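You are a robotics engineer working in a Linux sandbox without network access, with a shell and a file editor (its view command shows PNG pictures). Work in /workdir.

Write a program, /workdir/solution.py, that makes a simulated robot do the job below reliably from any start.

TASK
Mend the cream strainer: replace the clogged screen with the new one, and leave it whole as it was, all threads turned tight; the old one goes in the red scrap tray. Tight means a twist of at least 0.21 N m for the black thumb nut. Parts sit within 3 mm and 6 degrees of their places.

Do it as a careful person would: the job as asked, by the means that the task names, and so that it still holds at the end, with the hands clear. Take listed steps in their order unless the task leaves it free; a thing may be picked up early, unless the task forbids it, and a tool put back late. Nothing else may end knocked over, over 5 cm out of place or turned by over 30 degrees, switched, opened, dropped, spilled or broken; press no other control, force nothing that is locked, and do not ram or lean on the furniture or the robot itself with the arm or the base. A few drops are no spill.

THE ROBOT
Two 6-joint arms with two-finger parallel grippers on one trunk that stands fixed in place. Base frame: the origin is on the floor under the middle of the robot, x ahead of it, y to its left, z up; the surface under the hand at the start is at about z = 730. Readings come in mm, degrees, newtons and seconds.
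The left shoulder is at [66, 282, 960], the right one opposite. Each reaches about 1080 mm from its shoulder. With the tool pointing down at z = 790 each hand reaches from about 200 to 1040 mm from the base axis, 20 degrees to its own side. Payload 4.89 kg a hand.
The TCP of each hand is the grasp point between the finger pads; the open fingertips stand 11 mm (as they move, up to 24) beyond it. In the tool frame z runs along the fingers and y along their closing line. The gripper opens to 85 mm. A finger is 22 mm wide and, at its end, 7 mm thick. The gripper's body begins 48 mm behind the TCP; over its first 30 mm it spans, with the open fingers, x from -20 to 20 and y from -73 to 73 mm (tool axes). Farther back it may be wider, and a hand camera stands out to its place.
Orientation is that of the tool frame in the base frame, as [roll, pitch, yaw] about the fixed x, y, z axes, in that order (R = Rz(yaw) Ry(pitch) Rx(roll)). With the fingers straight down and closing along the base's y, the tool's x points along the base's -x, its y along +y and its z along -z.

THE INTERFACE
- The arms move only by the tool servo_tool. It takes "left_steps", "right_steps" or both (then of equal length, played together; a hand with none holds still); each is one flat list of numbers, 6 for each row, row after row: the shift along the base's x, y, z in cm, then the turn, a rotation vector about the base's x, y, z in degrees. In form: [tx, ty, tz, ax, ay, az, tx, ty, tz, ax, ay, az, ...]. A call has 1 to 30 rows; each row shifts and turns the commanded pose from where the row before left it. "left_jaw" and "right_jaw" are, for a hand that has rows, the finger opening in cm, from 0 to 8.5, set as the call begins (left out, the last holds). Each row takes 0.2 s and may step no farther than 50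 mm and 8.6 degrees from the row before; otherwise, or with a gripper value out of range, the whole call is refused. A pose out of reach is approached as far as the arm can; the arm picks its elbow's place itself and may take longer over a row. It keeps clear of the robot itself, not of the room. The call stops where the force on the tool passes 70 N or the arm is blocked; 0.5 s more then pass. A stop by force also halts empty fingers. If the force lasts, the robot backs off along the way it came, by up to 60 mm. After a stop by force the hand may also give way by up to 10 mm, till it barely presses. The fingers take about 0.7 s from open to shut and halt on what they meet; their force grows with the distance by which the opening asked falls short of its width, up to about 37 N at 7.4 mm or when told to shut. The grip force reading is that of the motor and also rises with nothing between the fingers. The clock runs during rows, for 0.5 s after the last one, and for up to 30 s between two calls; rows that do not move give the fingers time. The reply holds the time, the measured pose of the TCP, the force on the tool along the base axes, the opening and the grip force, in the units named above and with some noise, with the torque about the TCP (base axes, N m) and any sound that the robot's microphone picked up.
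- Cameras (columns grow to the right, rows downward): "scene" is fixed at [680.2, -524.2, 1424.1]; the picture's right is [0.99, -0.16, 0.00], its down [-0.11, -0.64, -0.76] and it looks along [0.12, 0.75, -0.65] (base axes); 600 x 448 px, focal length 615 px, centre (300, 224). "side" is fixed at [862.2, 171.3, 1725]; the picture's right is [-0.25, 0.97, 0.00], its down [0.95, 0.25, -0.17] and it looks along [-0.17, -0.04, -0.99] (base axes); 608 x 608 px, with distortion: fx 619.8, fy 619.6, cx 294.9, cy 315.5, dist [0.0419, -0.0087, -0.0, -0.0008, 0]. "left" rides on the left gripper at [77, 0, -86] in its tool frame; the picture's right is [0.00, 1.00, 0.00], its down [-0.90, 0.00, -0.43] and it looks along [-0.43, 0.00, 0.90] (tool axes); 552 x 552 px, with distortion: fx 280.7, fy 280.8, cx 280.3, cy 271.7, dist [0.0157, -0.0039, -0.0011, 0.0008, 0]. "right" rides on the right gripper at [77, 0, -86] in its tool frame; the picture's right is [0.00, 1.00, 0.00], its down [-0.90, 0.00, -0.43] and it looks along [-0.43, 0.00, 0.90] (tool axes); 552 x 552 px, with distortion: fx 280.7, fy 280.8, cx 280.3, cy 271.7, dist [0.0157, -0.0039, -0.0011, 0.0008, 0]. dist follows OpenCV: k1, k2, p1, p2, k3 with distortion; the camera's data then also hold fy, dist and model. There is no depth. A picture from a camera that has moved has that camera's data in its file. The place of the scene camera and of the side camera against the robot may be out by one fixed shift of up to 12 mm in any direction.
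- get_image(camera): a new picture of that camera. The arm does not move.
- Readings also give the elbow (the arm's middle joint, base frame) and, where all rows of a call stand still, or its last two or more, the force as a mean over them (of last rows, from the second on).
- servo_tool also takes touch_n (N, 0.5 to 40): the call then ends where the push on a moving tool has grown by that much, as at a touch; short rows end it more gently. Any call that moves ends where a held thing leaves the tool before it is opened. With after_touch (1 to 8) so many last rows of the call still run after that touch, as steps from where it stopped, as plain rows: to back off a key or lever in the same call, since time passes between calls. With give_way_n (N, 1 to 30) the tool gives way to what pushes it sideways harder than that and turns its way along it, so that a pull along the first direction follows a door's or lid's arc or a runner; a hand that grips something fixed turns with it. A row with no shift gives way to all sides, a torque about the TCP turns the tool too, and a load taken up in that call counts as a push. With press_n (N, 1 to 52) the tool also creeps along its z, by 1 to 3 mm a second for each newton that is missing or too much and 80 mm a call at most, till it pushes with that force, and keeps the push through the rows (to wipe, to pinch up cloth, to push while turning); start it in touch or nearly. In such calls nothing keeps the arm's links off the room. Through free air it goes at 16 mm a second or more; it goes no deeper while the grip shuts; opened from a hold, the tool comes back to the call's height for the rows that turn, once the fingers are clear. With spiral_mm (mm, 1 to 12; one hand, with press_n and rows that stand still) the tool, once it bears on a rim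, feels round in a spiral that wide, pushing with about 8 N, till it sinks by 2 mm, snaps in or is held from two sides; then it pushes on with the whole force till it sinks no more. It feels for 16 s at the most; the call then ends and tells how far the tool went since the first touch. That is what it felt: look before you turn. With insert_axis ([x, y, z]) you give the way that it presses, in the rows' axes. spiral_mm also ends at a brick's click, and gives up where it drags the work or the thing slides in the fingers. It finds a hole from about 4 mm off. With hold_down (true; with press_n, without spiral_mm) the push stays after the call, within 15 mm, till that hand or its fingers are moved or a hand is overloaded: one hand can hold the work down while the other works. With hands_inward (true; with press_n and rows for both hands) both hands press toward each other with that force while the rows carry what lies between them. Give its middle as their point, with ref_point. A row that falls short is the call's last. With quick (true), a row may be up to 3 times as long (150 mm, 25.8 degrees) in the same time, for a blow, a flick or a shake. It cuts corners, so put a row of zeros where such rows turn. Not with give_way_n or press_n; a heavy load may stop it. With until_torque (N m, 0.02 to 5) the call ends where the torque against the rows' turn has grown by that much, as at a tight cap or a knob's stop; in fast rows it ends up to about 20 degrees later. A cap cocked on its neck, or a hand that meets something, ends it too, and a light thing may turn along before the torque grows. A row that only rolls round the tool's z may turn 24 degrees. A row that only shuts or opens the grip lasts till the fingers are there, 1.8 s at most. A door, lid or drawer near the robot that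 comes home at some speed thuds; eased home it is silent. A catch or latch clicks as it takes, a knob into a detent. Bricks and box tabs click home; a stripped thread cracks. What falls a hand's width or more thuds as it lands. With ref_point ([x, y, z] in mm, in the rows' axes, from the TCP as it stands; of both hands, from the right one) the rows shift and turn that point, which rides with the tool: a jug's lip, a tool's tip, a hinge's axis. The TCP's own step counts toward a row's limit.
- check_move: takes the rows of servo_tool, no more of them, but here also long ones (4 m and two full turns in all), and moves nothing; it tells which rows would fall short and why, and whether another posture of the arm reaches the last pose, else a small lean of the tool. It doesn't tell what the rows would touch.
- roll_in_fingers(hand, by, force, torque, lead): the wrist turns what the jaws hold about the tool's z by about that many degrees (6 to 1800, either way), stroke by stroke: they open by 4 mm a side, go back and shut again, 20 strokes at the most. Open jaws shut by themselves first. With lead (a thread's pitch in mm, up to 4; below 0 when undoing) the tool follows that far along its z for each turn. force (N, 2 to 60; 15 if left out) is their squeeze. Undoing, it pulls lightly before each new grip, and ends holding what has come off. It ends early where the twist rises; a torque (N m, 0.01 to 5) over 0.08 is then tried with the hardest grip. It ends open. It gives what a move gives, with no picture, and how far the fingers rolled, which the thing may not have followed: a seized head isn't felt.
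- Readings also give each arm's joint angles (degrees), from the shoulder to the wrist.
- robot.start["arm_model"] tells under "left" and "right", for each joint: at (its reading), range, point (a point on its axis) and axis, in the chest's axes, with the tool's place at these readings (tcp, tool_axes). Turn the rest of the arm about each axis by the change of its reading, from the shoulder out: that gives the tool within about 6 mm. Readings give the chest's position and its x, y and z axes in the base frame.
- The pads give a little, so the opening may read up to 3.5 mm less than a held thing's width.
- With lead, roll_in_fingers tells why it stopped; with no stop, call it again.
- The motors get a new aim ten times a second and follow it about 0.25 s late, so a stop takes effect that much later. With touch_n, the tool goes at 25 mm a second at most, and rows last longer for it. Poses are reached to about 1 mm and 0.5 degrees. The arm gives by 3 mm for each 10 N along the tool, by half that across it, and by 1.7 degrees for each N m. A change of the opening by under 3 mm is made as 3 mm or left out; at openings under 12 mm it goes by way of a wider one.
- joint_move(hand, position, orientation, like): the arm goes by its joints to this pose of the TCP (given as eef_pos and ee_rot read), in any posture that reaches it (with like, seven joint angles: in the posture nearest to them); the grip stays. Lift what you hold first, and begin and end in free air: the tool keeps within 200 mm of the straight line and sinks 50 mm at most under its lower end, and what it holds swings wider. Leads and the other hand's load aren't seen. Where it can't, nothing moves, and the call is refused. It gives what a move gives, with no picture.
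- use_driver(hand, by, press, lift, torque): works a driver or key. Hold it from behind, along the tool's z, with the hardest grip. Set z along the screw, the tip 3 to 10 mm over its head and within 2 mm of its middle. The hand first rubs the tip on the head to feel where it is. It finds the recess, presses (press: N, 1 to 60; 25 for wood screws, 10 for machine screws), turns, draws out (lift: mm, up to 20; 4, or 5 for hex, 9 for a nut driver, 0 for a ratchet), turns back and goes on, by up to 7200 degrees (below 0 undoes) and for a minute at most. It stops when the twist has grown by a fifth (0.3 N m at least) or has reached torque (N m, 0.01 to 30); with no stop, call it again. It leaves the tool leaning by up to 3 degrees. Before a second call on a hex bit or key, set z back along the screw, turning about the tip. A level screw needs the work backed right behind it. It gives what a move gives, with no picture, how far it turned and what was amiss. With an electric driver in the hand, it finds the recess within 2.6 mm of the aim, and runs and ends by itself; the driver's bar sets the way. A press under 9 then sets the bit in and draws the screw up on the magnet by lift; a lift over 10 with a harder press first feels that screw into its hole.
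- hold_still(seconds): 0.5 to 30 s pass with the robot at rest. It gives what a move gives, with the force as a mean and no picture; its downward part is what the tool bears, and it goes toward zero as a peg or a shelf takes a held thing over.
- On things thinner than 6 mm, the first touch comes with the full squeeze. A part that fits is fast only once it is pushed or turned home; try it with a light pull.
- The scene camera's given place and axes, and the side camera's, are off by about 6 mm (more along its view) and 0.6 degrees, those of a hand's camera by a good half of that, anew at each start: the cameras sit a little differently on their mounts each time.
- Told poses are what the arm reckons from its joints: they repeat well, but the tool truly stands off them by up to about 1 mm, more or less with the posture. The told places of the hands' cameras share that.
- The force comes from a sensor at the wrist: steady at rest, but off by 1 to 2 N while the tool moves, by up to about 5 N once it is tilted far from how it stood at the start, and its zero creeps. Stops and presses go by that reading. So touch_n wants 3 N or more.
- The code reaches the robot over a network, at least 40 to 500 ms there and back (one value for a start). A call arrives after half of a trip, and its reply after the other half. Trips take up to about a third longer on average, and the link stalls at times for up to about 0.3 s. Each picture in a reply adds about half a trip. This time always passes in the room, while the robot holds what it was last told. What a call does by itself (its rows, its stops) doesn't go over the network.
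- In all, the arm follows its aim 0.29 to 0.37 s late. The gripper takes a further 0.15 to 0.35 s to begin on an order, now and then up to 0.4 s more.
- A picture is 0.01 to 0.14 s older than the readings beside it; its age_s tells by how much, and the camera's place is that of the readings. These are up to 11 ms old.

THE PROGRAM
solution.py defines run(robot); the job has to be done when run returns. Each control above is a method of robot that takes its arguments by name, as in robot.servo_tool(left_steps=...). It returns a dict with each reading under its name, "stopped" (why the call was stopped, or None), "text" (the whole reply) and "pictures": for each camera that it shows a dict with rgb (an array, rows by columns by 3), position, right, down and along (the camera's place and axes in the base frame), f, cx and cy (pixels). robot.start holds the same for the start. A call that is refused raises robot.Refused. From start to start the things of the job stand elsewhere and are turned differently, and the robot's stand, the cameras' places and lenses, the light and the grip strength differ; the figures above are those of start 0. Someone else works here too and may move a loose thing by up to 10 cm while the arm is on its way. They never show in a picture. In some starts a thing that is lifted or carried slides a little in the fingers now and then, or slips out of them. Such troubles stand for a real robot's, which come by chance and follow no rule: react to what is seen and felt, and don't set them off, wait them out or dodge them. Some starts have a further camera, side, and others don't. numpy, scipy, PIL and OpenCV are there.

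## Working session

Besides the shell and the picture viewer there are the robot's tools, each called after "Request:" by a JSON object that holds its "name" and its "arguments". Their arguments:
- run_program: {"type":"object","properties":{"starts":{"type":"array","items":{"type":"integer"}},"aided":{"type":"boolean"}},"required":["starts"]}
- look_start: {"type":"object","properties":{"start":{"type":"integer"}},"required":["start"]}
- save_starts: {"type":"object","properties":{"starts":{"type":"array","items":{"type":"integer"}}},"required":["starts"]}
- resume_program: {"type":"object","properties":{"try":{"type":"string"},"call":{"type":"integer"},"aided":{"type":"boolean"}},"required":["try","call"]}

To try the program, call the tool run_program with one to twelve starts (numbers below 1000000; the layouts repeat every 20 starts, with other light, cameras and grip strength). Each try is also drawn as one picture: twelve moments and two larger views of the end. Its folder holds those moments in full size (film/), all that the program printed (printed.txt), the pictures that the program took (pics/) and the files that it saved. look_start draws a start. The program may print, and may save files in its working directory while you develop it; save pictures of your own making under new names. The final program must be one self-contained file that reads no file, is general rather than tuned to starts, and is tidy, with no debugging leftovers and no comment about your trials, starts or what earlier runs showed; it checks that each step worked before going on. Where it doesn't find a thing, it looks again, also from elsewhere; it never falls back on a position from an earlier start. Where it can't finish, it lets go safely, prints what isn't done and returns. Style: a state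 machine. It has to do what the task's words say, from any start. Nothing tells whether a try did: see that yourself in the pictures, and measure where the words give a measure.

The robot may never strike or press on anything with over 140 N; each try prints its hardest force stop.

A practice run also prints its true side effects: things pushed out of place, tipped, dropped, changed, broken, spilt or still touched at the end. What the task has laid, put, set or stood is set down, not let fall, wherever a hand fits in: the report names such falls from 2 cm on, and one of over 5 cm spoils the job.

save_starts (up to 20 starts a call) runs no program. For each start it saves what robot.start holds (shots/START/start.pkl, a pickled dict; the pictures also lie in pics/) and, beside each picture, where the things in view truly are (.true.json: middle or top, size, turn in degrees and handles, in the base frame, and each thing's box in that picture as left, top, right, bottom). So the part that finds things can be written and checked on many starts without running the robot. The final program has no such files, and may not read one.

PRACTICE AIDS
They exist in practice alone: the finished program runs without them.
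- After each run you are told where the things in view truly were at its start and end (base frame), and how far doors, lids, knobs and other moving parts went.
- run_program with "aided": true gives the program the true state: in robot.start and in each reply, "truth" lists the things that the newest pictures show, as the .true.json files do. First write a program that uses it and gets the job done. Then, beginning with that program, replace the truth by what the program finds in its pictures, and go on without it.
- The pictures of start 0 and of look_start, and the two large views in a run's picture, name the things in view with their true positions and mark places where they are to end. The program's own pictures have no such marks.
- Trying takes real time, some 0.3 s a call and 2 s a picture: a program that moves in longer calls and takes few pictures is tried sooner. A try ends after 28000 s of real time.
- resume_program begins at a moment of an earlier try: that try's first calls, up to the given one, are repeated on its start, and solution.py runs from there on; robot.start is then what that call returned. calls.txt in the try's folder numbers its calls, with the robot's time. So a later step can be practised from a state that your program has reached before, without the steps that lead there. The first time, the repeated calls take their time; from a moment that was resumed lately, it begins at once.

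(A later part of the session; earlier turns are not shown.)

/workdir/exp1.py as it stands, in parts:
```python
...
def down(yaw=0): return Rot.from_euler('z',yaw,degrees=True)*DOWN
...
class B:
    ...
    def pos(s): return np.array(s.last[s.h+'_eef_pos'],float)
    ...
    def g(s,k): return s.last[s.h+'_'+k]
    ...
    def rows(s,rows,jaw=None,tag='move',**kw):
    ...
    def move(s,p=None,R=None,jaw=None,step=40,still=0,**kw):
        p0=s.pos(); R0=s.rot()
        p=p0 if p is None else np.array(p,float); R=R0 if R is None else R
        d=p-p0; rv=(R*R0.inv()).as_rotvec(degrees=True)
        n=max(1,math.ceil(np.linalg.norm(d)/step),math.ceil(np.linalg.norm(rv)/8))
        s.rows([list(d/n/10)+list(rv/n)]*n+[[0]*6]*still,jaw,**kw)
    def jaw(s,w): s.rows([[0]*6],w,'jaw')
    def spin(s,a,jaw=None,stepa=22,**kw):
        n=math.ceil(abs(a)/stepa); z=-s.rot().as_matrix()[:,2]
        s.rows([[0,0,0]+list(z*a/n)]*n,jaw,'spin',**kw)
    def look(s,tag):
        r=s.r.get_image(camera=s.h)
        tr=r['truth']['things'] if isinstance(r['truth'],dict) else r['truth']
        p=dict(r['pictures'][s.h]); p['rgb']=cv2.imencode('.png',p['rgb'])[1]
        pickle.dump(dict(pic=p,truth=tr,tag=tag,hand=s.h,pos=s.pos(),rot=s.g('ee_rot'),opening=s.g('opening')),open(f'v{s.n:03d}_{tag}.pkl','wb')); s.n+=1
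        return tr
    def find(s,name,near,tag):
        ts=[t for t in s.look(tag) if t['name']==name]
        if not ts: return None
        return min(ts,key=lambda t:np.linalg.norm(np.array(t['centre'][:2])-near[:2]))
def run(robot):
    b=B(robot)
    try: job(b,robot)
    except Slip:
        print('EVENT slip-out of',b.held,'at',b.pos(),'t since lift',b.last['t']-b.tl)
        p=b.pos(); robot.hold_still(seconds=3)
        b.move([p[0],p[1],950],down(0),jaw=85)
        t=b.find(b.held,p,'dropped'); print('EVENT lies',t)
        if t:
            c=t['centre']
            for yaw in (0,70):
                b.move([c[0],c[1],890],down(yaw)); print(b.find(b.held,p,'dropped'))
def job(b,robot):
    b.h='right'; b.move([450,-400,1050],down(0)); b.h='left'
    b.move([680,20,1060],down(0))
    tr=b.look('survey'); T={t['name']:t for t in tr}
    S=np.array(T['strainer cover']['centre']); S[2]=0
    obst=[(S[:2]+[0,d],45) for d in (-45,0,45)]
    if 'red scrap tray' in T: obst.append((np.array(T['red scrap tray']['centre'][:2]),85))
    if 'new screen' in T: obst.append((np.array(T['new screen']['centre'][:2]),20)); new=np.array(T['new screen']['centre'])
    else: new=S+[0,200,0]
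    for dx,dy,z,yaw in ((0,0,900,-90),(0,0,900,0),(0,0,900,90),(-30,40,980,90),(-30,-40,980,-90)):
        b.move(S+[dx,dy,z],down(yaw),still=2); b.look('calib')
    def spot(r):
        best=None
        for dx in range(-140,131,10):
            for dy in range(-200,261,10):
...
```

View /workdir/tmp/a.png

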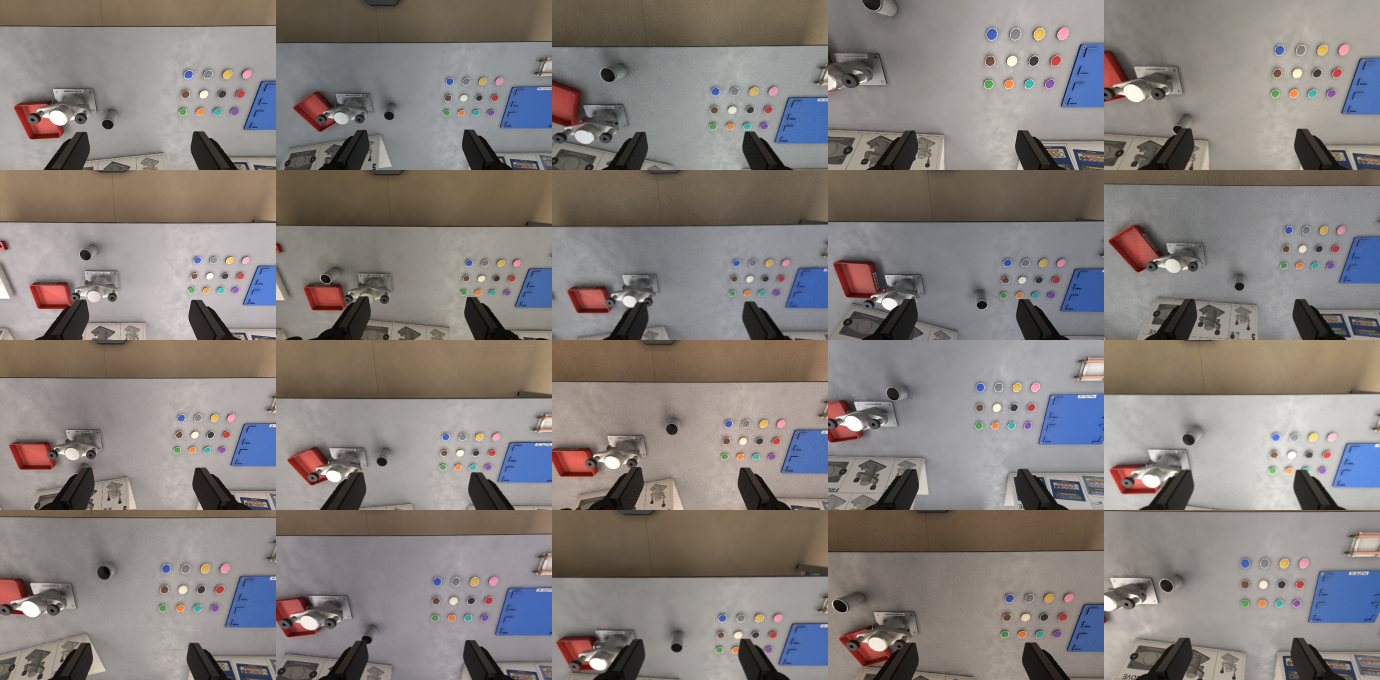

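```bash
cd /workdir; python3 - <<'EOF'
s=open('exp1.py').read()
s=s[:s.index('def run(robot):')]+'''
def run(robot):
    b=B(robot); log=open('log.txt','w')
    b.show=lambda tag='':None
    b.move([680,20,1060],down(0))
    T={t['name']:t for t in b.look('survey')}
    S=np.array(T['strainer cover']['centre']); S[2]=0
    def rec(tag,pic=True):
        y=b.find('black thumb nut',b.pos(),'x')['yaw'] if pic else None
        print(tag,'j7',b.g('joint angles')[-1],'Mz',b.g('moment')[2],'Fz',b.g('force')[2],'z',b.pos()[2],'nut',y,(b.last['stopped'] or '')[:70],[l for l in b.last['text'].split('\\n') if 'sound' in l or 'crack' in l],file=log,flush=True)
    b.move(S+[0,58,900],down(0),jaw=42); b.move(S+[0,58,853],down(0),step=15,still=2); rec('open')
    b.jaw(0); rec('grip')
    for k in range(4): b.rows([[0,0,0,0,0,1]]*2+[[0]*6]*2); rec('undo')
    b.spin(60); rec('undo')
    for k in range(16): b.rows([[0,0,0,0,0,-2]]*(6 if k<4 else 2)+[[0]*6]*2); rec('do',k%2)
    b.spin(100); rec('undo')
    b.spin(-200,until_torque=0.1); rec('fast')
    b.spin(100); rec('undo')
    b.rows([[0,0,0,0,0,-5]]*30,until_torque=0.15); rec('mid')
    b.rows([[0]*6]*3); rec('rest',False)
    for tq in (.25,.35,.45,.6,.8):
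        b.jaw(40); b.jaw(0); rec('regrip',False)
        b.rows([[0,0,0,0,0,-1]]*30,until_torque=tq); rec('slow%s'%tq)
    b.jaw(45); b.move(S+[0,58,900])
'''
open('solution.py','w').write(s)
EOF
```

```text
(no output)
```

Request:
{"name": "run_program", "arguments": {"starts": [21], "aided": true}}

```text
start 21: the program ran to its end; ended at 96 s after 72 calls; force stops 0; side effects: none; picture: runs/008_start21/film.png
truly, at the start (base frame, mm): new screen middle [665.0, 143.0, 765.0], turned 26.0 degrees; strainer cover middle [650.0, 5.0, 825.0], turned -90.0 degrees; black thumb nut middle [650.0, 63.0, 832.0], turned -90.0 degrees; black thumb nut middle [650.0, -53.0, 832.0], turned -90.0 degrees; scrap top [680.0, -131.0, 734.0], turned 31.0 degrees; blue eye shadow middle [565.0, 354.0, 734.0], turned -90.0 degrees; brown eye shadow middle [627.0, 354.0, 734.0], turned -90.0 degrees; grey eye shadow middle [565.0, 411.0, 734.0], turned -90.0 degrees; cream eye shadow middle [627.0, 411.0, 734.0], turned -90.0 degrees; green eye shadow middle [689.0, 354.0, 734.0], turned -90.0 degrees; gold eye shadow middle [565.0, 468.0, 734.0], turned -90.0 degrees; orange eye shadow middle [689.0, 411.0, 734.0], turned -90.0 degrees; black eye shadow middle [627.0, 468.0, 734.0], turned -90.0 degrees; teal eye shadow middle [689.0, 468.0, 734.0], turned -90.0 degrees; pink eye shadow middle [565.0, 525.0, 734.0], turned -90.0 degrees; red eye shadow middle [627.0, 525.0, 734.0], turned -90.0 degrees
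truly, at the end (base frame, mm): new screen middle [665.0, 143.0, 765.0], turned 26.0 degrees; strainer cover middle [650.0, 5.0, 825.0], turned -90.0 degrees; black thumb nut middle [650.0, 63.0, 832.0], turned -113.0 degrees; black thumb nut middle [650.0, -53.0, 832.0], turned -90.0 degrees; scrap top [680.0, -131.0, 734.0], turned 31.0 degrees; red scrap tray middle [680.0, -131.0, 745.0], turned 31.0 degrees; cream strainer leaflet middle [924.0, -106.0, 863.0], turned -80.0 degrees; brown eye shadow middle [627.0, 354.0, 734.0], turned -90.0 degrees; green eye shadow middle [689.0, 354.0, 734.0], turned -90.0 degrees; blue eye shadow middle [565.0, 354.0, 734.0], turned -90.0 degrees; cream eye shadow middle [627.0, 411.0, 734.0], turned -90.0 degrees; orange eye shadow middle [689.0, 411.0, 734.0], turned -90.0 degrees; grey eye shadow middle [565.0, 411.0, 734.0], turned -90.0 degrees; pink mould sleeve middle [600.0, -380.0, 752.0], turned -90.0 degrees; blue mould sleeve middle [650.0, -380.0, 752.0], turned -90.0 degrees; dial thermometer middle [699.0, -431.0, 763.0], turned -90.0 degrees
```

```bash
cd /workdir; cat runs/008*/log.txt
```

```text
open j7 20.3 Mz 0.01 Fz 0.0 z 852.9 nut -90.0  []
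grip j7 20.4 Mz -0.04 Fz -0.2 z 853.1 nut -90.0  []
undo j7 21.8 Mz -0.01 Fz 0.7 z 853.1 nut -89.0  []
undo j7 24.0 Mz -0.01 Fz 0.0 z 853.1 nut -86.0  []
undo j7 26.1 Mz -0.03 Fz 0.1 z 853.1 nut -84.0  []
undo j7 27.8 Mz -0.03 Fz 0.3 z 853.1 nut -83.0  []
undo j7 87.8 Mz -0.03 Fz 0.2 z 853.3 nut -23.0  []
do j7 76.4 Mz 0.02 Fz 0.2 z 853.3 nut None  []
do j7 64.2 Mz 0.04 Fz 0.2 z 853.2 nut -46.0  []
do j7 52.2 Mz 0.03 Fz -0.1 z 853.2 nut None  []
do j7 40.3 Mz 0.03 Fz 0.2 z 853.2 nut -70.0  []
do j7 36.1 Mz 0.02 Fz 0.2 z 853.2 nut None  []
do j7 32.1 Mz 0.03 Fz 0.0 z 853.2 nut -78.0  []
do j7 28.4 Mz 0.04 Fz 0.1 z 853.2 nut None  []
do j7 24.3 Mz 0.06 Fz 0.8 z 853.1 nut -86.0  []
do j7 20.4 Mz 0.1 Fz 1.4 z 853.1 nut None  []
do j7 16.4 Mz 0.07 Fz 0.8 z 853.1 nut -94.0  []
do j7 12.6 Mz 0.26 Fz 1.2 z 853.0 nut None  []
do j7 8.8 Mz 0.26 Fz 0.7 z 853.0 nut -100.0  []
do j7 4.4 Mz 0.11 Fz 0.2 z 852.9 nut None  []
do j7 0.3 Mz 0.21 Fz 0.1 z 852.9 nut -101.0  []
do j7 -3.5 Mz 0.13 Fz 0.2 z 852.8 nut None  []
do j7 -7.4 Mz 0.22 Fz 0.1 z 852.8 nut -102.0  []
undo j7 92.0 Mz -0.03 Fz 0.1 z 853.4 nut -3.0  []
fast j7 -2.3 Mz -0.18 Fz 0.1 z 853.0 nut -96.0 stopped in row 7 (left hand): the torque grew by the amount asked; the []
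undo j7 100.6 Mz -0.04 Fz 0.6 z 853.3 nut 6.0  []
mid j7 -0.1 Mz -0.17 Fz 0.0 z 853.0 nut -95.0 stopped in row 22 (left hand): the torque grew by the amount asked; th []
rest j7 0.3 Mz 0.03 Fz 0.4 z 852.9 nut None  []
regrip j7 0.3 Mz 0.09 Fz 0.1 z 853.0 nut None  []
slow0.25 j7 -4.5 Mz -0.03 Fz -0.1 z 852.9 nut -99.0 stopped in row 6 (left hand): the torque grew by the amount asked; the []
regrip j7 -4.4 Mz 0.14 Fz 0.0 z 853.0 nut None  []
slow0.35 j7 -12.7 Mz 0.05 Fz -0.1 z 852.9 nut -106.0 stopped in row 10 (left hand): the torque grew by the amount asked; th []
regrip j7 -12.6 Mz 0.16 Fz -0.1 z 853.0 nut None  []
slow0.45 j7 -17.0 Mz -0.23 Fz 0.3 z 852.9 nut -109.0 stopped in row 7 (left hand): the torque grew by the amount asked; the []
regrip j7 -16.3 Mz -0.03 Fz 1.2 z 853.0 nut None  []
slow0.6 j7 -19.7 Mz -0.06 Fz 0.2 z 853.0 nut -111.0 stopped in row 5 (left hand): the torque grew by the amount asked; the []
regrip j7 -19.5 Mz 0.1 Fz 0.1 z 853.1 nut None  []
slow0.8 j7 -48.5 Mz 0.4 Fz -0.1 z 852.9 nut -113.0  []
```

```bash
cd /workdir && ls && cat build.sh && wc -l src/*
```

```text
build.sh
dv.py
exp1.py
lib0.py
mont.py
pics
runs
shots
sol.py
solution.py
src
start0
t1.py
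t2.py
t3.py
tmp
#!/bin/bash
cd /workdir; cat src/*.py | python3 -c "
import sys,re
s=sys.stdin.read(); s=re.sub(r'\n+(# -{20,})',r'\n\n\n\1',s); open('sol.py','w').write(s)"
   10 src/00_head.py
  189 src/10_geometry.py
   25 src/20_parts.py
  141 src/30_vision.py
  365 total
```

```bash
cd /workdir && cat src/00_head.py src/10_geometry.py src/20_parts.py
```

```text
"""Mend the cream strainer."""
import math

import cv2
import numpy as np
from scipy import ndimage
from scipy.spatial import ConvexHull
from scipy.spatial.transform import Rotation

TONES = ("black", "white", "brown", "red", "grey")

# ---------------------------------------------------------------- geometry

UP = np.array([0.0, 0.0, 1.0])


def unit(v):
    return v / np.linalg.norm(v, axis=-1, keepdims=True)


def rotation(vector):
    """The matrix of a rotation vector in degrees."""
    return cv2.Rodrigues(np.radians(np.asarray(vector, float)))[0]


def rotation_vector(matrix):
    return Rotation.from_matrix(matrix).as_rotvec(degrees=True)


def angle_between(a, b):
    return math.degrees(math.acos(np.clip(unit(a) @ unit(b), -1, 1)))


def wrap(angle, period=360):
    return (angle + period / 2) % period - period / 2


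def heading(vector):
    return math.degrees(math.atan2(vector[1], vector[0]))


def pointing_down(yaw):
    """Tool axes with the fingers down; at yaw 0 the camera is on the robot's side."""
    return rotation(UP * yaw) @ np.diag([-1.0, 1.0, -1.0])


class Pose:
    """A rigid placement: axes R (as columns) and origin t in mm."""

    def __init__(self, R=None, t=(0, 0, 0)):
        self.R = np.eye(3) if R is None else R
        self.t = np.array(t, float)

    @classmethod
    def upright(cls, x, y, z, yaw=0):
        return cls(rotation(UP * yaw), (x, y, z))

    def __mul__(self, other):
        return Pose(self.R @ other.R, self(other.t))

    def __call__(self, points):
        return np.asarray(points, float) @ self.R.T + self.t

    def inverse(self):
        return Pose(self.R.T, -self.R.T @ self.t)

    def shifted(self, by):
        return Pose(self.R, self.t + by)

    def at_height(self, z):
        return Pose(self.R, (self.t[0], self.t[1], z))

    def nudged(self, x, pivot=(0, 0, 0)):
        """Shifted by x[:3] and turned by x[3:] (outer axes) about its own point pivot."""
        turn, point = rotation(x[3:]), self(pivot)
        return Pose(turn @ self.R, point + x[:3] + turn @ (self.t - point))

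    @property
    def axis(self):
        return self.R[:, 2]

    @property
    def yaw(self):
        return heading(self.R[:, 0])

    @property
    def tilt(self):
        return angle_between(self.axis, UP)


def circle(radius, x=0.0, y=0.0):
    angles = np.linspace(0, 2 * np.pi, int(np.clip(3 * radius, 16, 48)), endpoint=False)
    return np.c_[x + radius * np.cos(angles), y + radius * np.sin(angles)]


def hull(*outlines):
    points = np.vstack(outlines)
    return points[ConvexHull(points).vertices]


def slab(length, width, corner):
    a, b = length / 2 - corner, width / 2 - corner
    return hull(*(circle(corner, i * a, j * b) for i in (-1, 1) for j in (-1, 1)))


def loop_samples(outline, z, spacing=3.0):
    """Points along a closed outline at height z, and the outline's direction at each."""
    closed = np.vstack([outline, outline[:1]])
    run = np.r_[0, np.cumsum(np.linalg.norm(np.diff(closed, axis=0), axis=1))]
    stations = np.linspace(0, run[-1], max(16, int(run[-1] / spacing)), endpoint=False)

    def at(s):
        return np.column_stack([np.interp(s % run[-1], run, c) for c in closed.T] + [np.full(len(s), z)])

    return at(stations), unit(at(stations + 1.5) - at(stations - 1.5))


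class Solid:
    """A convex outline drawn out along z, with the tones of its wall and ends."""

    def __init__(self, outline, low, high, wall=None, ends=None, rims=(True, True)):
        self.outline, self.low, self.high = outline, low, high
        self.wall, self.ends, self.rims = wall, ends, rims
        sides = unit(np.roll(outline, -1, axis=0) - outline)
        outward = np.c_[sides[:, 1], -sides[:, 0], np.zeros(len(sides))]
        self.normals = np.vstack([outward, UP, -UP])
        self.offsets = np.r_[np.sum(outward[:, :2] * outline, axis=1), high, -low]
        self.corners = np.vstack([np.c_[outline, np.full(len(outline), z)] for z in (low, high)])

    def moved(self, x=0.0, z=0.0):
        return Solid(self.outline + (x, 0), self.low + z, self.high + z, self.wall, self.ends, self.rims)

    def distance(self, points):
        return np.max(points @ self.normals.T - self.offsets, axis=-1)

    def hides(self, points, eye):
        slope = (eye - points) @ self.normals.T + 1e-9
        reach = (self.offsets - 0.25 - points @ self.normals.T) / slope
        enters = np.where(slope < 0, reach, 0).max(axis=1)
        return enters < np.where(slope > 0, reach, 1).min(axis=1)

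    def flanks(self, eye):
        """Points on the two lines where the wall turns away from the eye."""
        facing = self.normals[:-2] @ eye > self.offsets[:-2]
        corners = self.outline[facing != np.roll(facing, 1)]
        heights = np.arange(self.low + 1.5, self.high - 1, 3.0)
        return np.array([(*c, z) for c in corners for z in heights]).reshape(-1, 3)

    def toned_spots(self):
        """(point, outward normal, tone) for spots spread over the faces that have a tone."""
        rim, along = loop_samples(self.outline, 0, 8.0)
        middle = rim.mean(axis=0)
        spots = []
        if self.wall:
            count = max(1, round((self.high - self.low) / 14))
            for z in self.low + (np.arange(count) + 0.5) * (self.high - self.low) / count:
                spots += [(p + UP * z, np.cross(d, UP), self.wall) for p, d in zip(rim, along)]
        if self.ends:
            for z, normal in ((self.low, -UP), (self.high, UP)):
                spots += [(middle + 0.7 * (p - middle) + UP * z, normal, self.ends) for p in rim]
        return spots


class Shape:
    """Solids and flat marks (outline, z), with the origin in the middle of the foot."""

    def __init__(self, solids, marks=()):
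        self.solids, self.marks = solids, marks
        loops = [(s.outline, z) for s in solids for z, drawn in zip((s.low, s.high), s.rims) if drawn]
        samples = [loop_samples(*loop) for loop in loops + list(marks)]
        self.points = np.vstack([s[0] for s in samples])
        self.directions = np.vstack([s[1] for s in samples])
        spots = [spot for s in solids for spot in s.toned_spots()]
        self.spots = np.array([s[0] for s in spots]).reshape(-1, 3)
        self.spot_normals = np.array([s[1] for s in spots]).reshape(-1, 3)
        self.spot_tones = np.array([TONES.index(s[2]) for s in spots], int)
        self.corners = np.vstack([s.corners for s in solids])
        self.height = self.corners[:, 2].max()
        self.middle = UP * self.height / 2

    def distance(self, points):
        return np.min([s.distance(points) for s in self.solids], axis=0)

    def hides(self, points, eye):
        return np.any([s.hides(points, eye) for s in self.solids], axis=0)

    def edges(self, eye):
        """The edge points that an eye sees, and the edges' directions."""
        flanks = np.vstack([s.flanks(eye) for s in self.solids])
        points = np.vstack([self.points, flanks])
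        directions = np.vstack([self.directions, np.tile(UP, (len(flanks), 1))])
        seen = ~self.hides(points, eye)
        return points[seen], directions[seen]

    def toned(self, eye):
        """The toned spots that an eye sees, and their tones."""
        facing = np.sum(unit(eye - self.spots) * self.spot_normals, axis=1) > 0.35
        seen = facing & ~self.hides(self.spots, eye)
        return self.spots[seen], self.spot_tones[seen]

# ---------------------------------------------------------------- the parts

STUD = 58.0            # the studs' distance from the strainer's axis
FLANGE_TOP = 78.0      # heights are above the bench
STUD_TOP = 98.0
SCREEN_SEAT = 22.0
FLANGE = hull(circle(27), circle(13, -STUD), circle(13, STUD))

NUT = Shape([Solid(circle(8), 0, 25.5, rims=(True, False)), Solid(circle(13.7), 25.5, 36, "black", "black")],
            [(circle(4.25), 36)])
COVER = Shape([Solid(FLANGE, 0, 6), Solid(circle(24), 6, 31.6), Solid(circle(21.6), 31.6, 34, rims=(False, True))],
              [(circle(4.9, x), 6) for x in (-STUD, STUD)])
RETAINER = Shape([Solid(circle(16), 0, 8, rims=(True, False)),
                  Solid(circle(18.4), 8, 11, ends="white"), Solid(circle(8), 11, 23, ends="white")])
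NEW_SCREEN = Shape([Solid(circle(18.5), 0, 70, "grey", "black")], [(circle(16.85), z) for z in (0, 70)])
OLD_SCREEN = Shape([Solid(circle(18.6), 0, 70, "brown", "brown")], [(circle(16.85), z) for z in (0, 70)])
TRAY = Shape([Solid(slab(130, 110, 10), 0, 30, "red", "red")])
BODY = Shape([Solid(slab(123.6, 83.6, 5), 0, 5, rims=(False, True)), Solid(circle(26), 5, 70, rims=(True, False)),
              Solid(FLANGE, 70, FLANGE_TOP)]
             + [Solid(circle(3.8, x), FLANGE_TOP, STUD_TOP, rims=(True, False)) for x in (-STUD, STUD)],
             [(circle(r), FLANGE_TOP) for r in (22.1, 24.1)])
CLOSED = Shape(BODY.solids[:2] + [Solid(FLANGE, 70, FLANGE_TOP + 6)] + [s.moved(z=FLANGE_TOP) for s in COVER.solids[1:]]
               + [s.moved(x, FLANGE_TOP + 6) for x in (-STUD, STUD) for s in NUT.solids],
               [(circle(4.25, x), FLANGE_TOP + 42) for x in (-STUD, STUD)])
```

```bash
cd /workdir && cat src/30_vision.py dv.py t2.py t3.py
```

```text
# ---------------------------------------------------------------- vision

def fingertip(opening):
    """How far the fingertips stand beyond the TCP."""
    return float(np.interp(opening, (0, 15, 28, 37, 48, 60, 72, 85), (24, 24.3, 23.6, 22.8, 21.3, 18.9, 15.6, 11)))


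def box(x, y, z):
    return np.array([(i, j, k) for i in x for j in y for k in z], float)


def finger_blocks(opening):
    """Convex blocks (their corners, tool axes) that enclose the pads and their links."""
    tip, gap = fingertip(opening), opening / 2
    blocks = []
    for side in (-1, 1):
        blocks.append(box((-11, 11), (side * gap, side * (gap + 8)), (tip - 38, tip)))
        blocks.append(box((-8, 8), (side * (gap + 6), side * (gap + 16)), (tip - 38, tip - 7)))
        blocks.append(np.vstack([box((-20, 20), (side * (gap + 1), side * (gap + 32)), (tip - 37,)),
                                 box((-20, 20), (side * 3, side * (gap / 2 + 54)), (-60,))]))
    return blocks


def told_camera(picture):
    axes = np.column_stack([picture[key] for key in ("right", "down", "along")])
    return Pose(Rotation.from_matrix(axes).as_matrix(), picture["position"])


class View:
    """An undistorted picture of a hand's camera, with the tool's pose as it was taken."""

    def __init__(self, picture, tool, mount, opening, table_colour=None):
        self.tool, self.mount = tool, mount
        self.focal = np.array([picture["f"], picture.get("fy", picture["f"])])
        self.centre = np.array([picture["cx"], picture["cy"]])
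        matrix = np.array([[self.focal[0], 0, self.centre[0]], [0, self.focal[1], self.centre[1]], [0, 0, 1]])
        raw = np.asarray(picture["rgb"], np.float32)
        self.size = np.array(raw.shape[1::-1])
        maps = cv2.initUndistortRectifyMap(matrix, np.array(picture.get("dist", np.zeros(5)), float), None, matrix,
                                           tuple(int(n) for n in self.size), cv2.CV_32FC1)
        self.rgb = cv2.remap(raw, *maps, cv2.INTER_CUBIC, borderMode=cv2.BORDER_REPLICATE).clip(0, 255)
        self.open = np.zeros(raw.shape[:2], np.uint8)
        self.open[6:-6, 6:-6] = 1
        for block in finger_blocks(opening) + [box((-21, 21), (-45, 45), (-62, -48))]:
            self.blank(tool(block))
        if table_colour is None:
            table_colour = np.median(self.rgb[self.size[1] // 4:][self.open[self.size[1] // 4:] > 0], axis=0)
        self.table_colour = table_colour
        self.shade = cv2.GaussianBlur(np.sqrt((self.rgb + 10) / (table_colour + 10)).astype(np.float32), (0, 0), 0.7)

    @property
    def camera(self):
        return self.tool * self.mount

    def pixels(self, points):
        """Where points given in the camera's axes fall in the picture."""
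        return points[..., :2] / np.maximum(points[..., 2:], 1) * self.focal + self.centre - 0.5

    def project(self, points):
        return self.pixels(self.camera.inverse()(points))

    def blank(self, corners):
        """Disregard the part of the picture that a convex body covers."""
        outline = cv2.convexHull(self.project(corners).round().astype(np.int32))
        cv2.fillConvexPoly(self.open, outline, 0)
        cv2.polylines(self.open, [outline], True, 0, 3)

    def cells(self, pixels):
        """Rows and columns of pixels; those outside fall on the blanked border."""
        cells = np.clip(np.rint(pixels).astype(int), 0, self.size - 1)
        return cells[..., 1], cells[..., 0]

    def shows(self, pixels):
        return self.open[self.cells(pixels)] > 0

    def sample(self, image, pixels):
        grid = pixels.astype(np.float32)
        return cv2.remap(image, grid[..., 0], grid[..., 1], cv2.INTER_CUBIC, borderMode=cv2.BORDER_REPLICATE)

    def edge_normals(self, seen_from, points, directions):
        """Pixels and unit normals of a shape's edges; seen_from is its pose in the camera's axes."""
        pixels = self.pixels(seen_from(points))
        along = unit(self.pixels(seen_from(points + directions)) - pixels + 1e-9)
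        return pixels, np.c_[-along[:, 1], along[:, 0]]

    def nearest_edges(self, pixels, normals, span):
        """For each pixel the offset along its normal to the likeliest edge, and how distinct that is."""
        steps = np.arange(-span - 1, span + 1.01, 0.5)
        line = pixels[:, None] + steps[None, :, None] * normals[:, None]
        sideways = np.c_[normals[:, 1], -normals[:, 0]][:, None]
        profile = sum(self.sample(self.shade, line + k * sideways) for k in (-1, 0, 1)) / 3
        slope = np.sqrt(np.mean((profile[:, 2:] - profile[:, :-2]) ** 2, axis=2))
        before, here, after = slope[:, :-2], slope[:, 1:-1], slope[:, 2:]
        peaks = (here >= before) & (here > after) & (here > FAINTEST_EDGE)
        merit = peaks * np.sqrt(here) * np.exp(-0.7 * (steps[2:-2] / span) ** 2)
        best = np.arange(len(pixels)), merit.argmax(axis=1)
        a, b, c = before[best], here[best], after[best]
        offsets = steps[2:-2][best[1]] + peaks[best] * 0.25 * (a - c) / np.minimum(a - 2 * b + c, -1e-9)
        return offsets, peaks[best] * np.minimum(b / CLEAR_EDGE, 1)


FAINTEST_EDGE, CLEAR_EDGE = 0.008, 0.03


def adjust(shape, views, seen_from, spread, spans=(4, 3, 2, 1.5, 1.5), start=None):
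    """Lay a shape's edges on those of the pictures.

    seen_from(x, view) is the shape's pose in that view's camera axes for the unknowns x, which are
    expected to be zero give or take spread. Returns x and the share of the edges that were found.
    """
    spread = np.asarray(spread, float)
    x = np.zeros(len(spread)) if start is None else np.array(start, float)
    free = np.flatnonzero(spread)
    share = 0.0
    for span in spans:
        slopes, misses, strengths = [], [], []
        for view in views:
            pose = seen_from(x, view)
            points, directions = shape.edges(pose.inverse().t)
            pixels, normals = view.edge_normals(pose, points, directions)
            shown = view.shows(pixels)
            if shown.sum() < 8:
                continue
            points, pixels, normals = points[shown], pixels[shown], normals[shown]
            miss, strength = view.nearest_edges(pixels, normals, span)
            moved = [view.pixels(seen_from(x + 0.01 * np.eye(len(x))[i], view)(points)) for i in free]
            slopes.append(np.column_stack([100 * np.sum((m - pixels) * normals, axis=1) for m in moved]))
            misses.append(miss)
            strengths.append(strength)
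        if not slopes:
            return x, 0.0
        slope, miss, strength = np.vstack(slopes), np.concatenate(misses), np.concatenate(strengths)
        step = np.zeros(len(free))
        for _ in range(4):
            weight = strength / (1 + ((miss - slope @ step) / (span / 3)) ** 2) / (span / 2) ** 2
            normal = (slope.T * weight) @ slope + np.diag(spread[free] ** -2)
            step = np.linalg.solve(normal, (slope.T * weight) @ miss - x[free] / spread[free] ** 2)
        x[free] += step
        share = float(np.mean(np.sqrt(strength) * (np.abs(miss - slope @ step) < 0.9)))
    return x, share
import pickle,cv2,numpy as np,glob
def load(f):
    d=pickle.load(open(f,'rb')); p=d['pic']
    if p['rgb'].ndim<3: p['rgb']=cv2.imdecode(p['rgb'],1)
    return d
def sheet(ims,cols,out='tmp/a.png'):
    ims=list(ims)
    while len(ims)%cols: ims.append(np.zeros_like(ims[0]))
    cv2.imwrite(out,np.vstack([np.hstack(ims[i:i+cols]) for i in range(0,len(ims),cols)])[:,:,::-1])
import sol
from sol import *
def told_mount(d):
    tool=Pose(Rotation.from_euler('xyz',d['rot'],degrees=True).as_matrix(),d['pos'])
    return tool.inverse()*told_camera(d['pic'])
def avg_mount(ds):
    ms=[told_mount(d) for d in ds]
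    return Pose(Rotation.from_matrix([m.R for m in ms]).mean().as_matrix(),np.median([m.t for m in ms],0))
def mkview(d,told,mount=None,col=None):
    return View(d['pic'],told_camera(d['pic'])*told.inverse(),mount or told,d['opening'],col)
def overlay(v,items,sc=3,crop=None,mask=True,size=None):
    im=(255*(v.rgb/255)**.75).astype('uint8')
    im=cv2.resize(im,None,fx=sc,fy=sc,interpolation=cv2.INTER_CUBIC)
    if mask:
        cs,_=cv2.findContours(cv2.resize(v.open,None,fx=sc,fy=sc,interpolation=cv2.INTER_NEAREST),cv2.RETR_LIST,cv2.CHAIN_APPROX_SIMPLE); cv2.drawContours(im,cs,-1,(0,120,255),1)
    for sh,p in items:
        P,_=sh.edges(p.inverse()(v.camera.t))
        for u in (v.project(p(P))+.5)*sc-.5: cv2.circle(im,(int(round(u[0])),int(round(u[1]))),1 if sc>1.6 else 0,(0,255,0),-1)
    if size is not None:
        c=np.clip(v.project(items[0][1](items[0][0].middle)),size/2,552-size/2).astype(int); crop=(c[0]-size//2,c[1]-size//2,c[0]+size//2,c[1]+size//2)
    if crop: im=im[int(crop[1]*sc):int(crop[1]*sc)+int((crop[3]-crop[1])*sc),int(crop[0]*sc):int(crop[0]*sc)+int((crop[2]-crop[0])*sc)]
    return im
from dv import *
import sys
NAME={'black thumb nut':NUT,'strainer cover':COVER,'screen retainer':RETAINER,'new screen':NEW_SCREEN,'clogged screen':OLD_SCREEN,'red scrap tray':TRAY}
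def calib(run):
    ds=[load(f) for f in sorted(glob.glob(f'{run}/v*calib.pkl'))]
    told=avg_mount(ds); v0=mkview(load(f'{run}/v000_survey.pkl'),told)
    vs=[mkview(d,told,col=v0.table_colour) for d in ds]
    c=[t for t in ds[0]['truth'] if t['name']=='strainer cover'][0]['centre']
    S=Pose.upright(c[0],c[1],730,90)
    f=lambda x,v:(v.tool*v.mount.nudged(x[6:])).inverse()*S.nudged(x[:6])
    x,sh=adjust(CLOSED,vs,f,[5,5,0,0,0,2,3,3,3,.5,.5,.5],spans=(12,10,8,6,4,3,2,1.5,1.5))
    m=told.nudged(x[6:])
    for v in vs: v.mount=m
    return told,m,v0.table_colour,S.nudged(x[:6]),vs,x,sh
def loops(name,shape,obs,extra=()):
    L=[(s.outline,z,f's{i}') for i,s in enumerate(shape.solids) for z,d in zip((s.low,s.high),s.rims) if d]+[(o,z,'m') for o,z in list(shape.marks)+list(extra)]
    for o,z,tag in L:
        P,T=loop_samples(o,z,1.5); N=np.cross(T,UP); A=[];b=[];w=[];Nx=[]
        for v,p in obs:
            sf=v.camera.inverse()*p; ok=~shape.hides(P,sf.inverse().t)
            u,n=v.edge_normals(sf,P,T); ok&=v.shows(u)
            if ok.sum()<3: continue
            m,s=v.nearest_edges(u[ok],n[ok],2.5)
            J=np.c_[np.sum((v.pixels(sf(P+.1*N))-u)*n,1),np.sum((v.pixels(sf(P+.1*UP))-u)*n,1)][ok]*10
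            A.append(J);b.append(m);w.append(s);Nx.append(N[ok])
        if not A: continue
        A,b,w,Nx=np.vstack(A),np.concatenate(b),np.concatenate(w),np.vstack(Nx)
        def fit(k):
            x=np.zeros(2)
            for _ in range(10):
                ww=k*w/(1+((b-A@x)/.5)**2); x=np.linalg.solve((A.T*ww)@A+np.eye(2)*.5,(A.T*ww)@b)
            return x
        x=fit(1); r=np.ptp(o,axis=0)/2
        s=f'{name} {tag} z{z} half{r.round(1)} dr {x[0]:.2f} dz {x[1]:.2f} share {np.mean(np.sqrt(w)*(abs(b-A@x)<.9)):.2f}'
        if abs(r[0]-r[1])>2: s+=f' ends {fit(abs(Nx[:,0])>.9).round(1)} sides {fit(abs(Nx[:,1])>.9).round(1)}'
        print(s)
if __name__=='__main__':
    obs={k:[] for k in list(NAME)+['closed','open']}
    for s in range(6):
        run=f'runs/007_start{s}'; told,m,col,S,vs,x,sh=calib(run); print(x.round(2),round(sh,2))
        obs['closed']+=[(v,S) for v in vs]
        if s not in (2,3): continue
        for f in sorted(glob.glob(run+'/v*.pkl')):
            d=load(f)
            if d['hand']!='left' or d['tag'] not in('above','at','held_lift','held_carry'): continue
            v=mkview(d,told,m,col)
            if not any(t['name']=='strainer cover' and abs(t['centre'][0]-S.t[0])+abs(t['centre'][1]-S.t[1])<20 for t in d['truth']): obs['open'].append((v,S))
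            for t in d['truth']:
                if t['name'] in NAME and t['tilt']==0 and np.linalg.norm(np.array(t['centre'][:2])-d['pos'][:2])<(170 if 'tray' in t['name'] else 120) and t['foot_top_z'][0] in (730,752,808,814):
                    p=Pose.upright(*t['centre'][:2],t['foot_top_z'][0],t['yaw']); sh=NAME[t['name']]
                    if 'tray' in t['name']: p=Pose.upright(*t['centre'][:2],730,t['yaw'])
                    x,q=adjust(sh,[v],lambda x,v:v.camera.inverse()*p.nudged(x),[1,1,0,0,0,1],spans=(2,1.5,1.5))
                    if q>.4: obs[t['name']].append((v,p.nudged(x)))
    loops('closed',Shape(CLOSED.solids[:9],CLOSED.marks),obs['closed'])
    loops('open',BODY,obs['open'],[(circle(r),78) for r in (20,22,24)]+[(circle(3.3,58),98),(circle(4,58),78)])
    for k in NAME: print(len(obs[k])); loops(k,NAME[k],obs[k])
from dv import *
from t2 import *
acc={}
for s in range(6):
    run=f'runs/007_start{s}'; told,m,col,S,vs,x,sh=calib(run); print(x.round(2),round(sh,2))
    cols=[]
    for f in sorted(glob.glob(run+'/v*.pkl')):
        d=load(f)
        if d['hand']!='left': continue
        v=mkview(d,told,m,col); own=mkview(d,told,m); cols.append(int(own.table_colour[1]))
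        rel=cv2.GaussianBlur(v.rgb,(0,0),1.2)/col
        for t in d['truth']:
            if t['name'] in NAME and t['tilt']==0 and t['foot_top_z'][0] in (730,752,808,814):
                sh=NAME[t['name']]; p=Pose.upright(*t['centre'][:2],t['foot_top_z'][0],t['yaw'])
                if np.linalg.norm(p.t[:2]-d['pos'][:2])>150: continue
                P,T=sh.toned(p.inverse()(v.camera.t))
                if not len(P): continue
                u=v.project(p(P)); ok=v.shows(u)&~BODY.hides(S.inverse()(p(P)),S.inverse()(v.camera.t))
                for k in set(T[ok]): acc.setdefault((t['name'],TONES[k],s),[]).append(rel[v.cells(u[ok&(T==k)])])
    print(s,cols[::3])
for k in sorted(acc):
    c=np.vstack(acc[k])+.02; q=lambda a:np.percentile(a,[10,50,90]).round(2)
    print(k,'lum',q(c.mean(1)),'r/g',q(c[:,0]/c[:,1]),'g/b',q(c[:,1]/c[:,2]))
```

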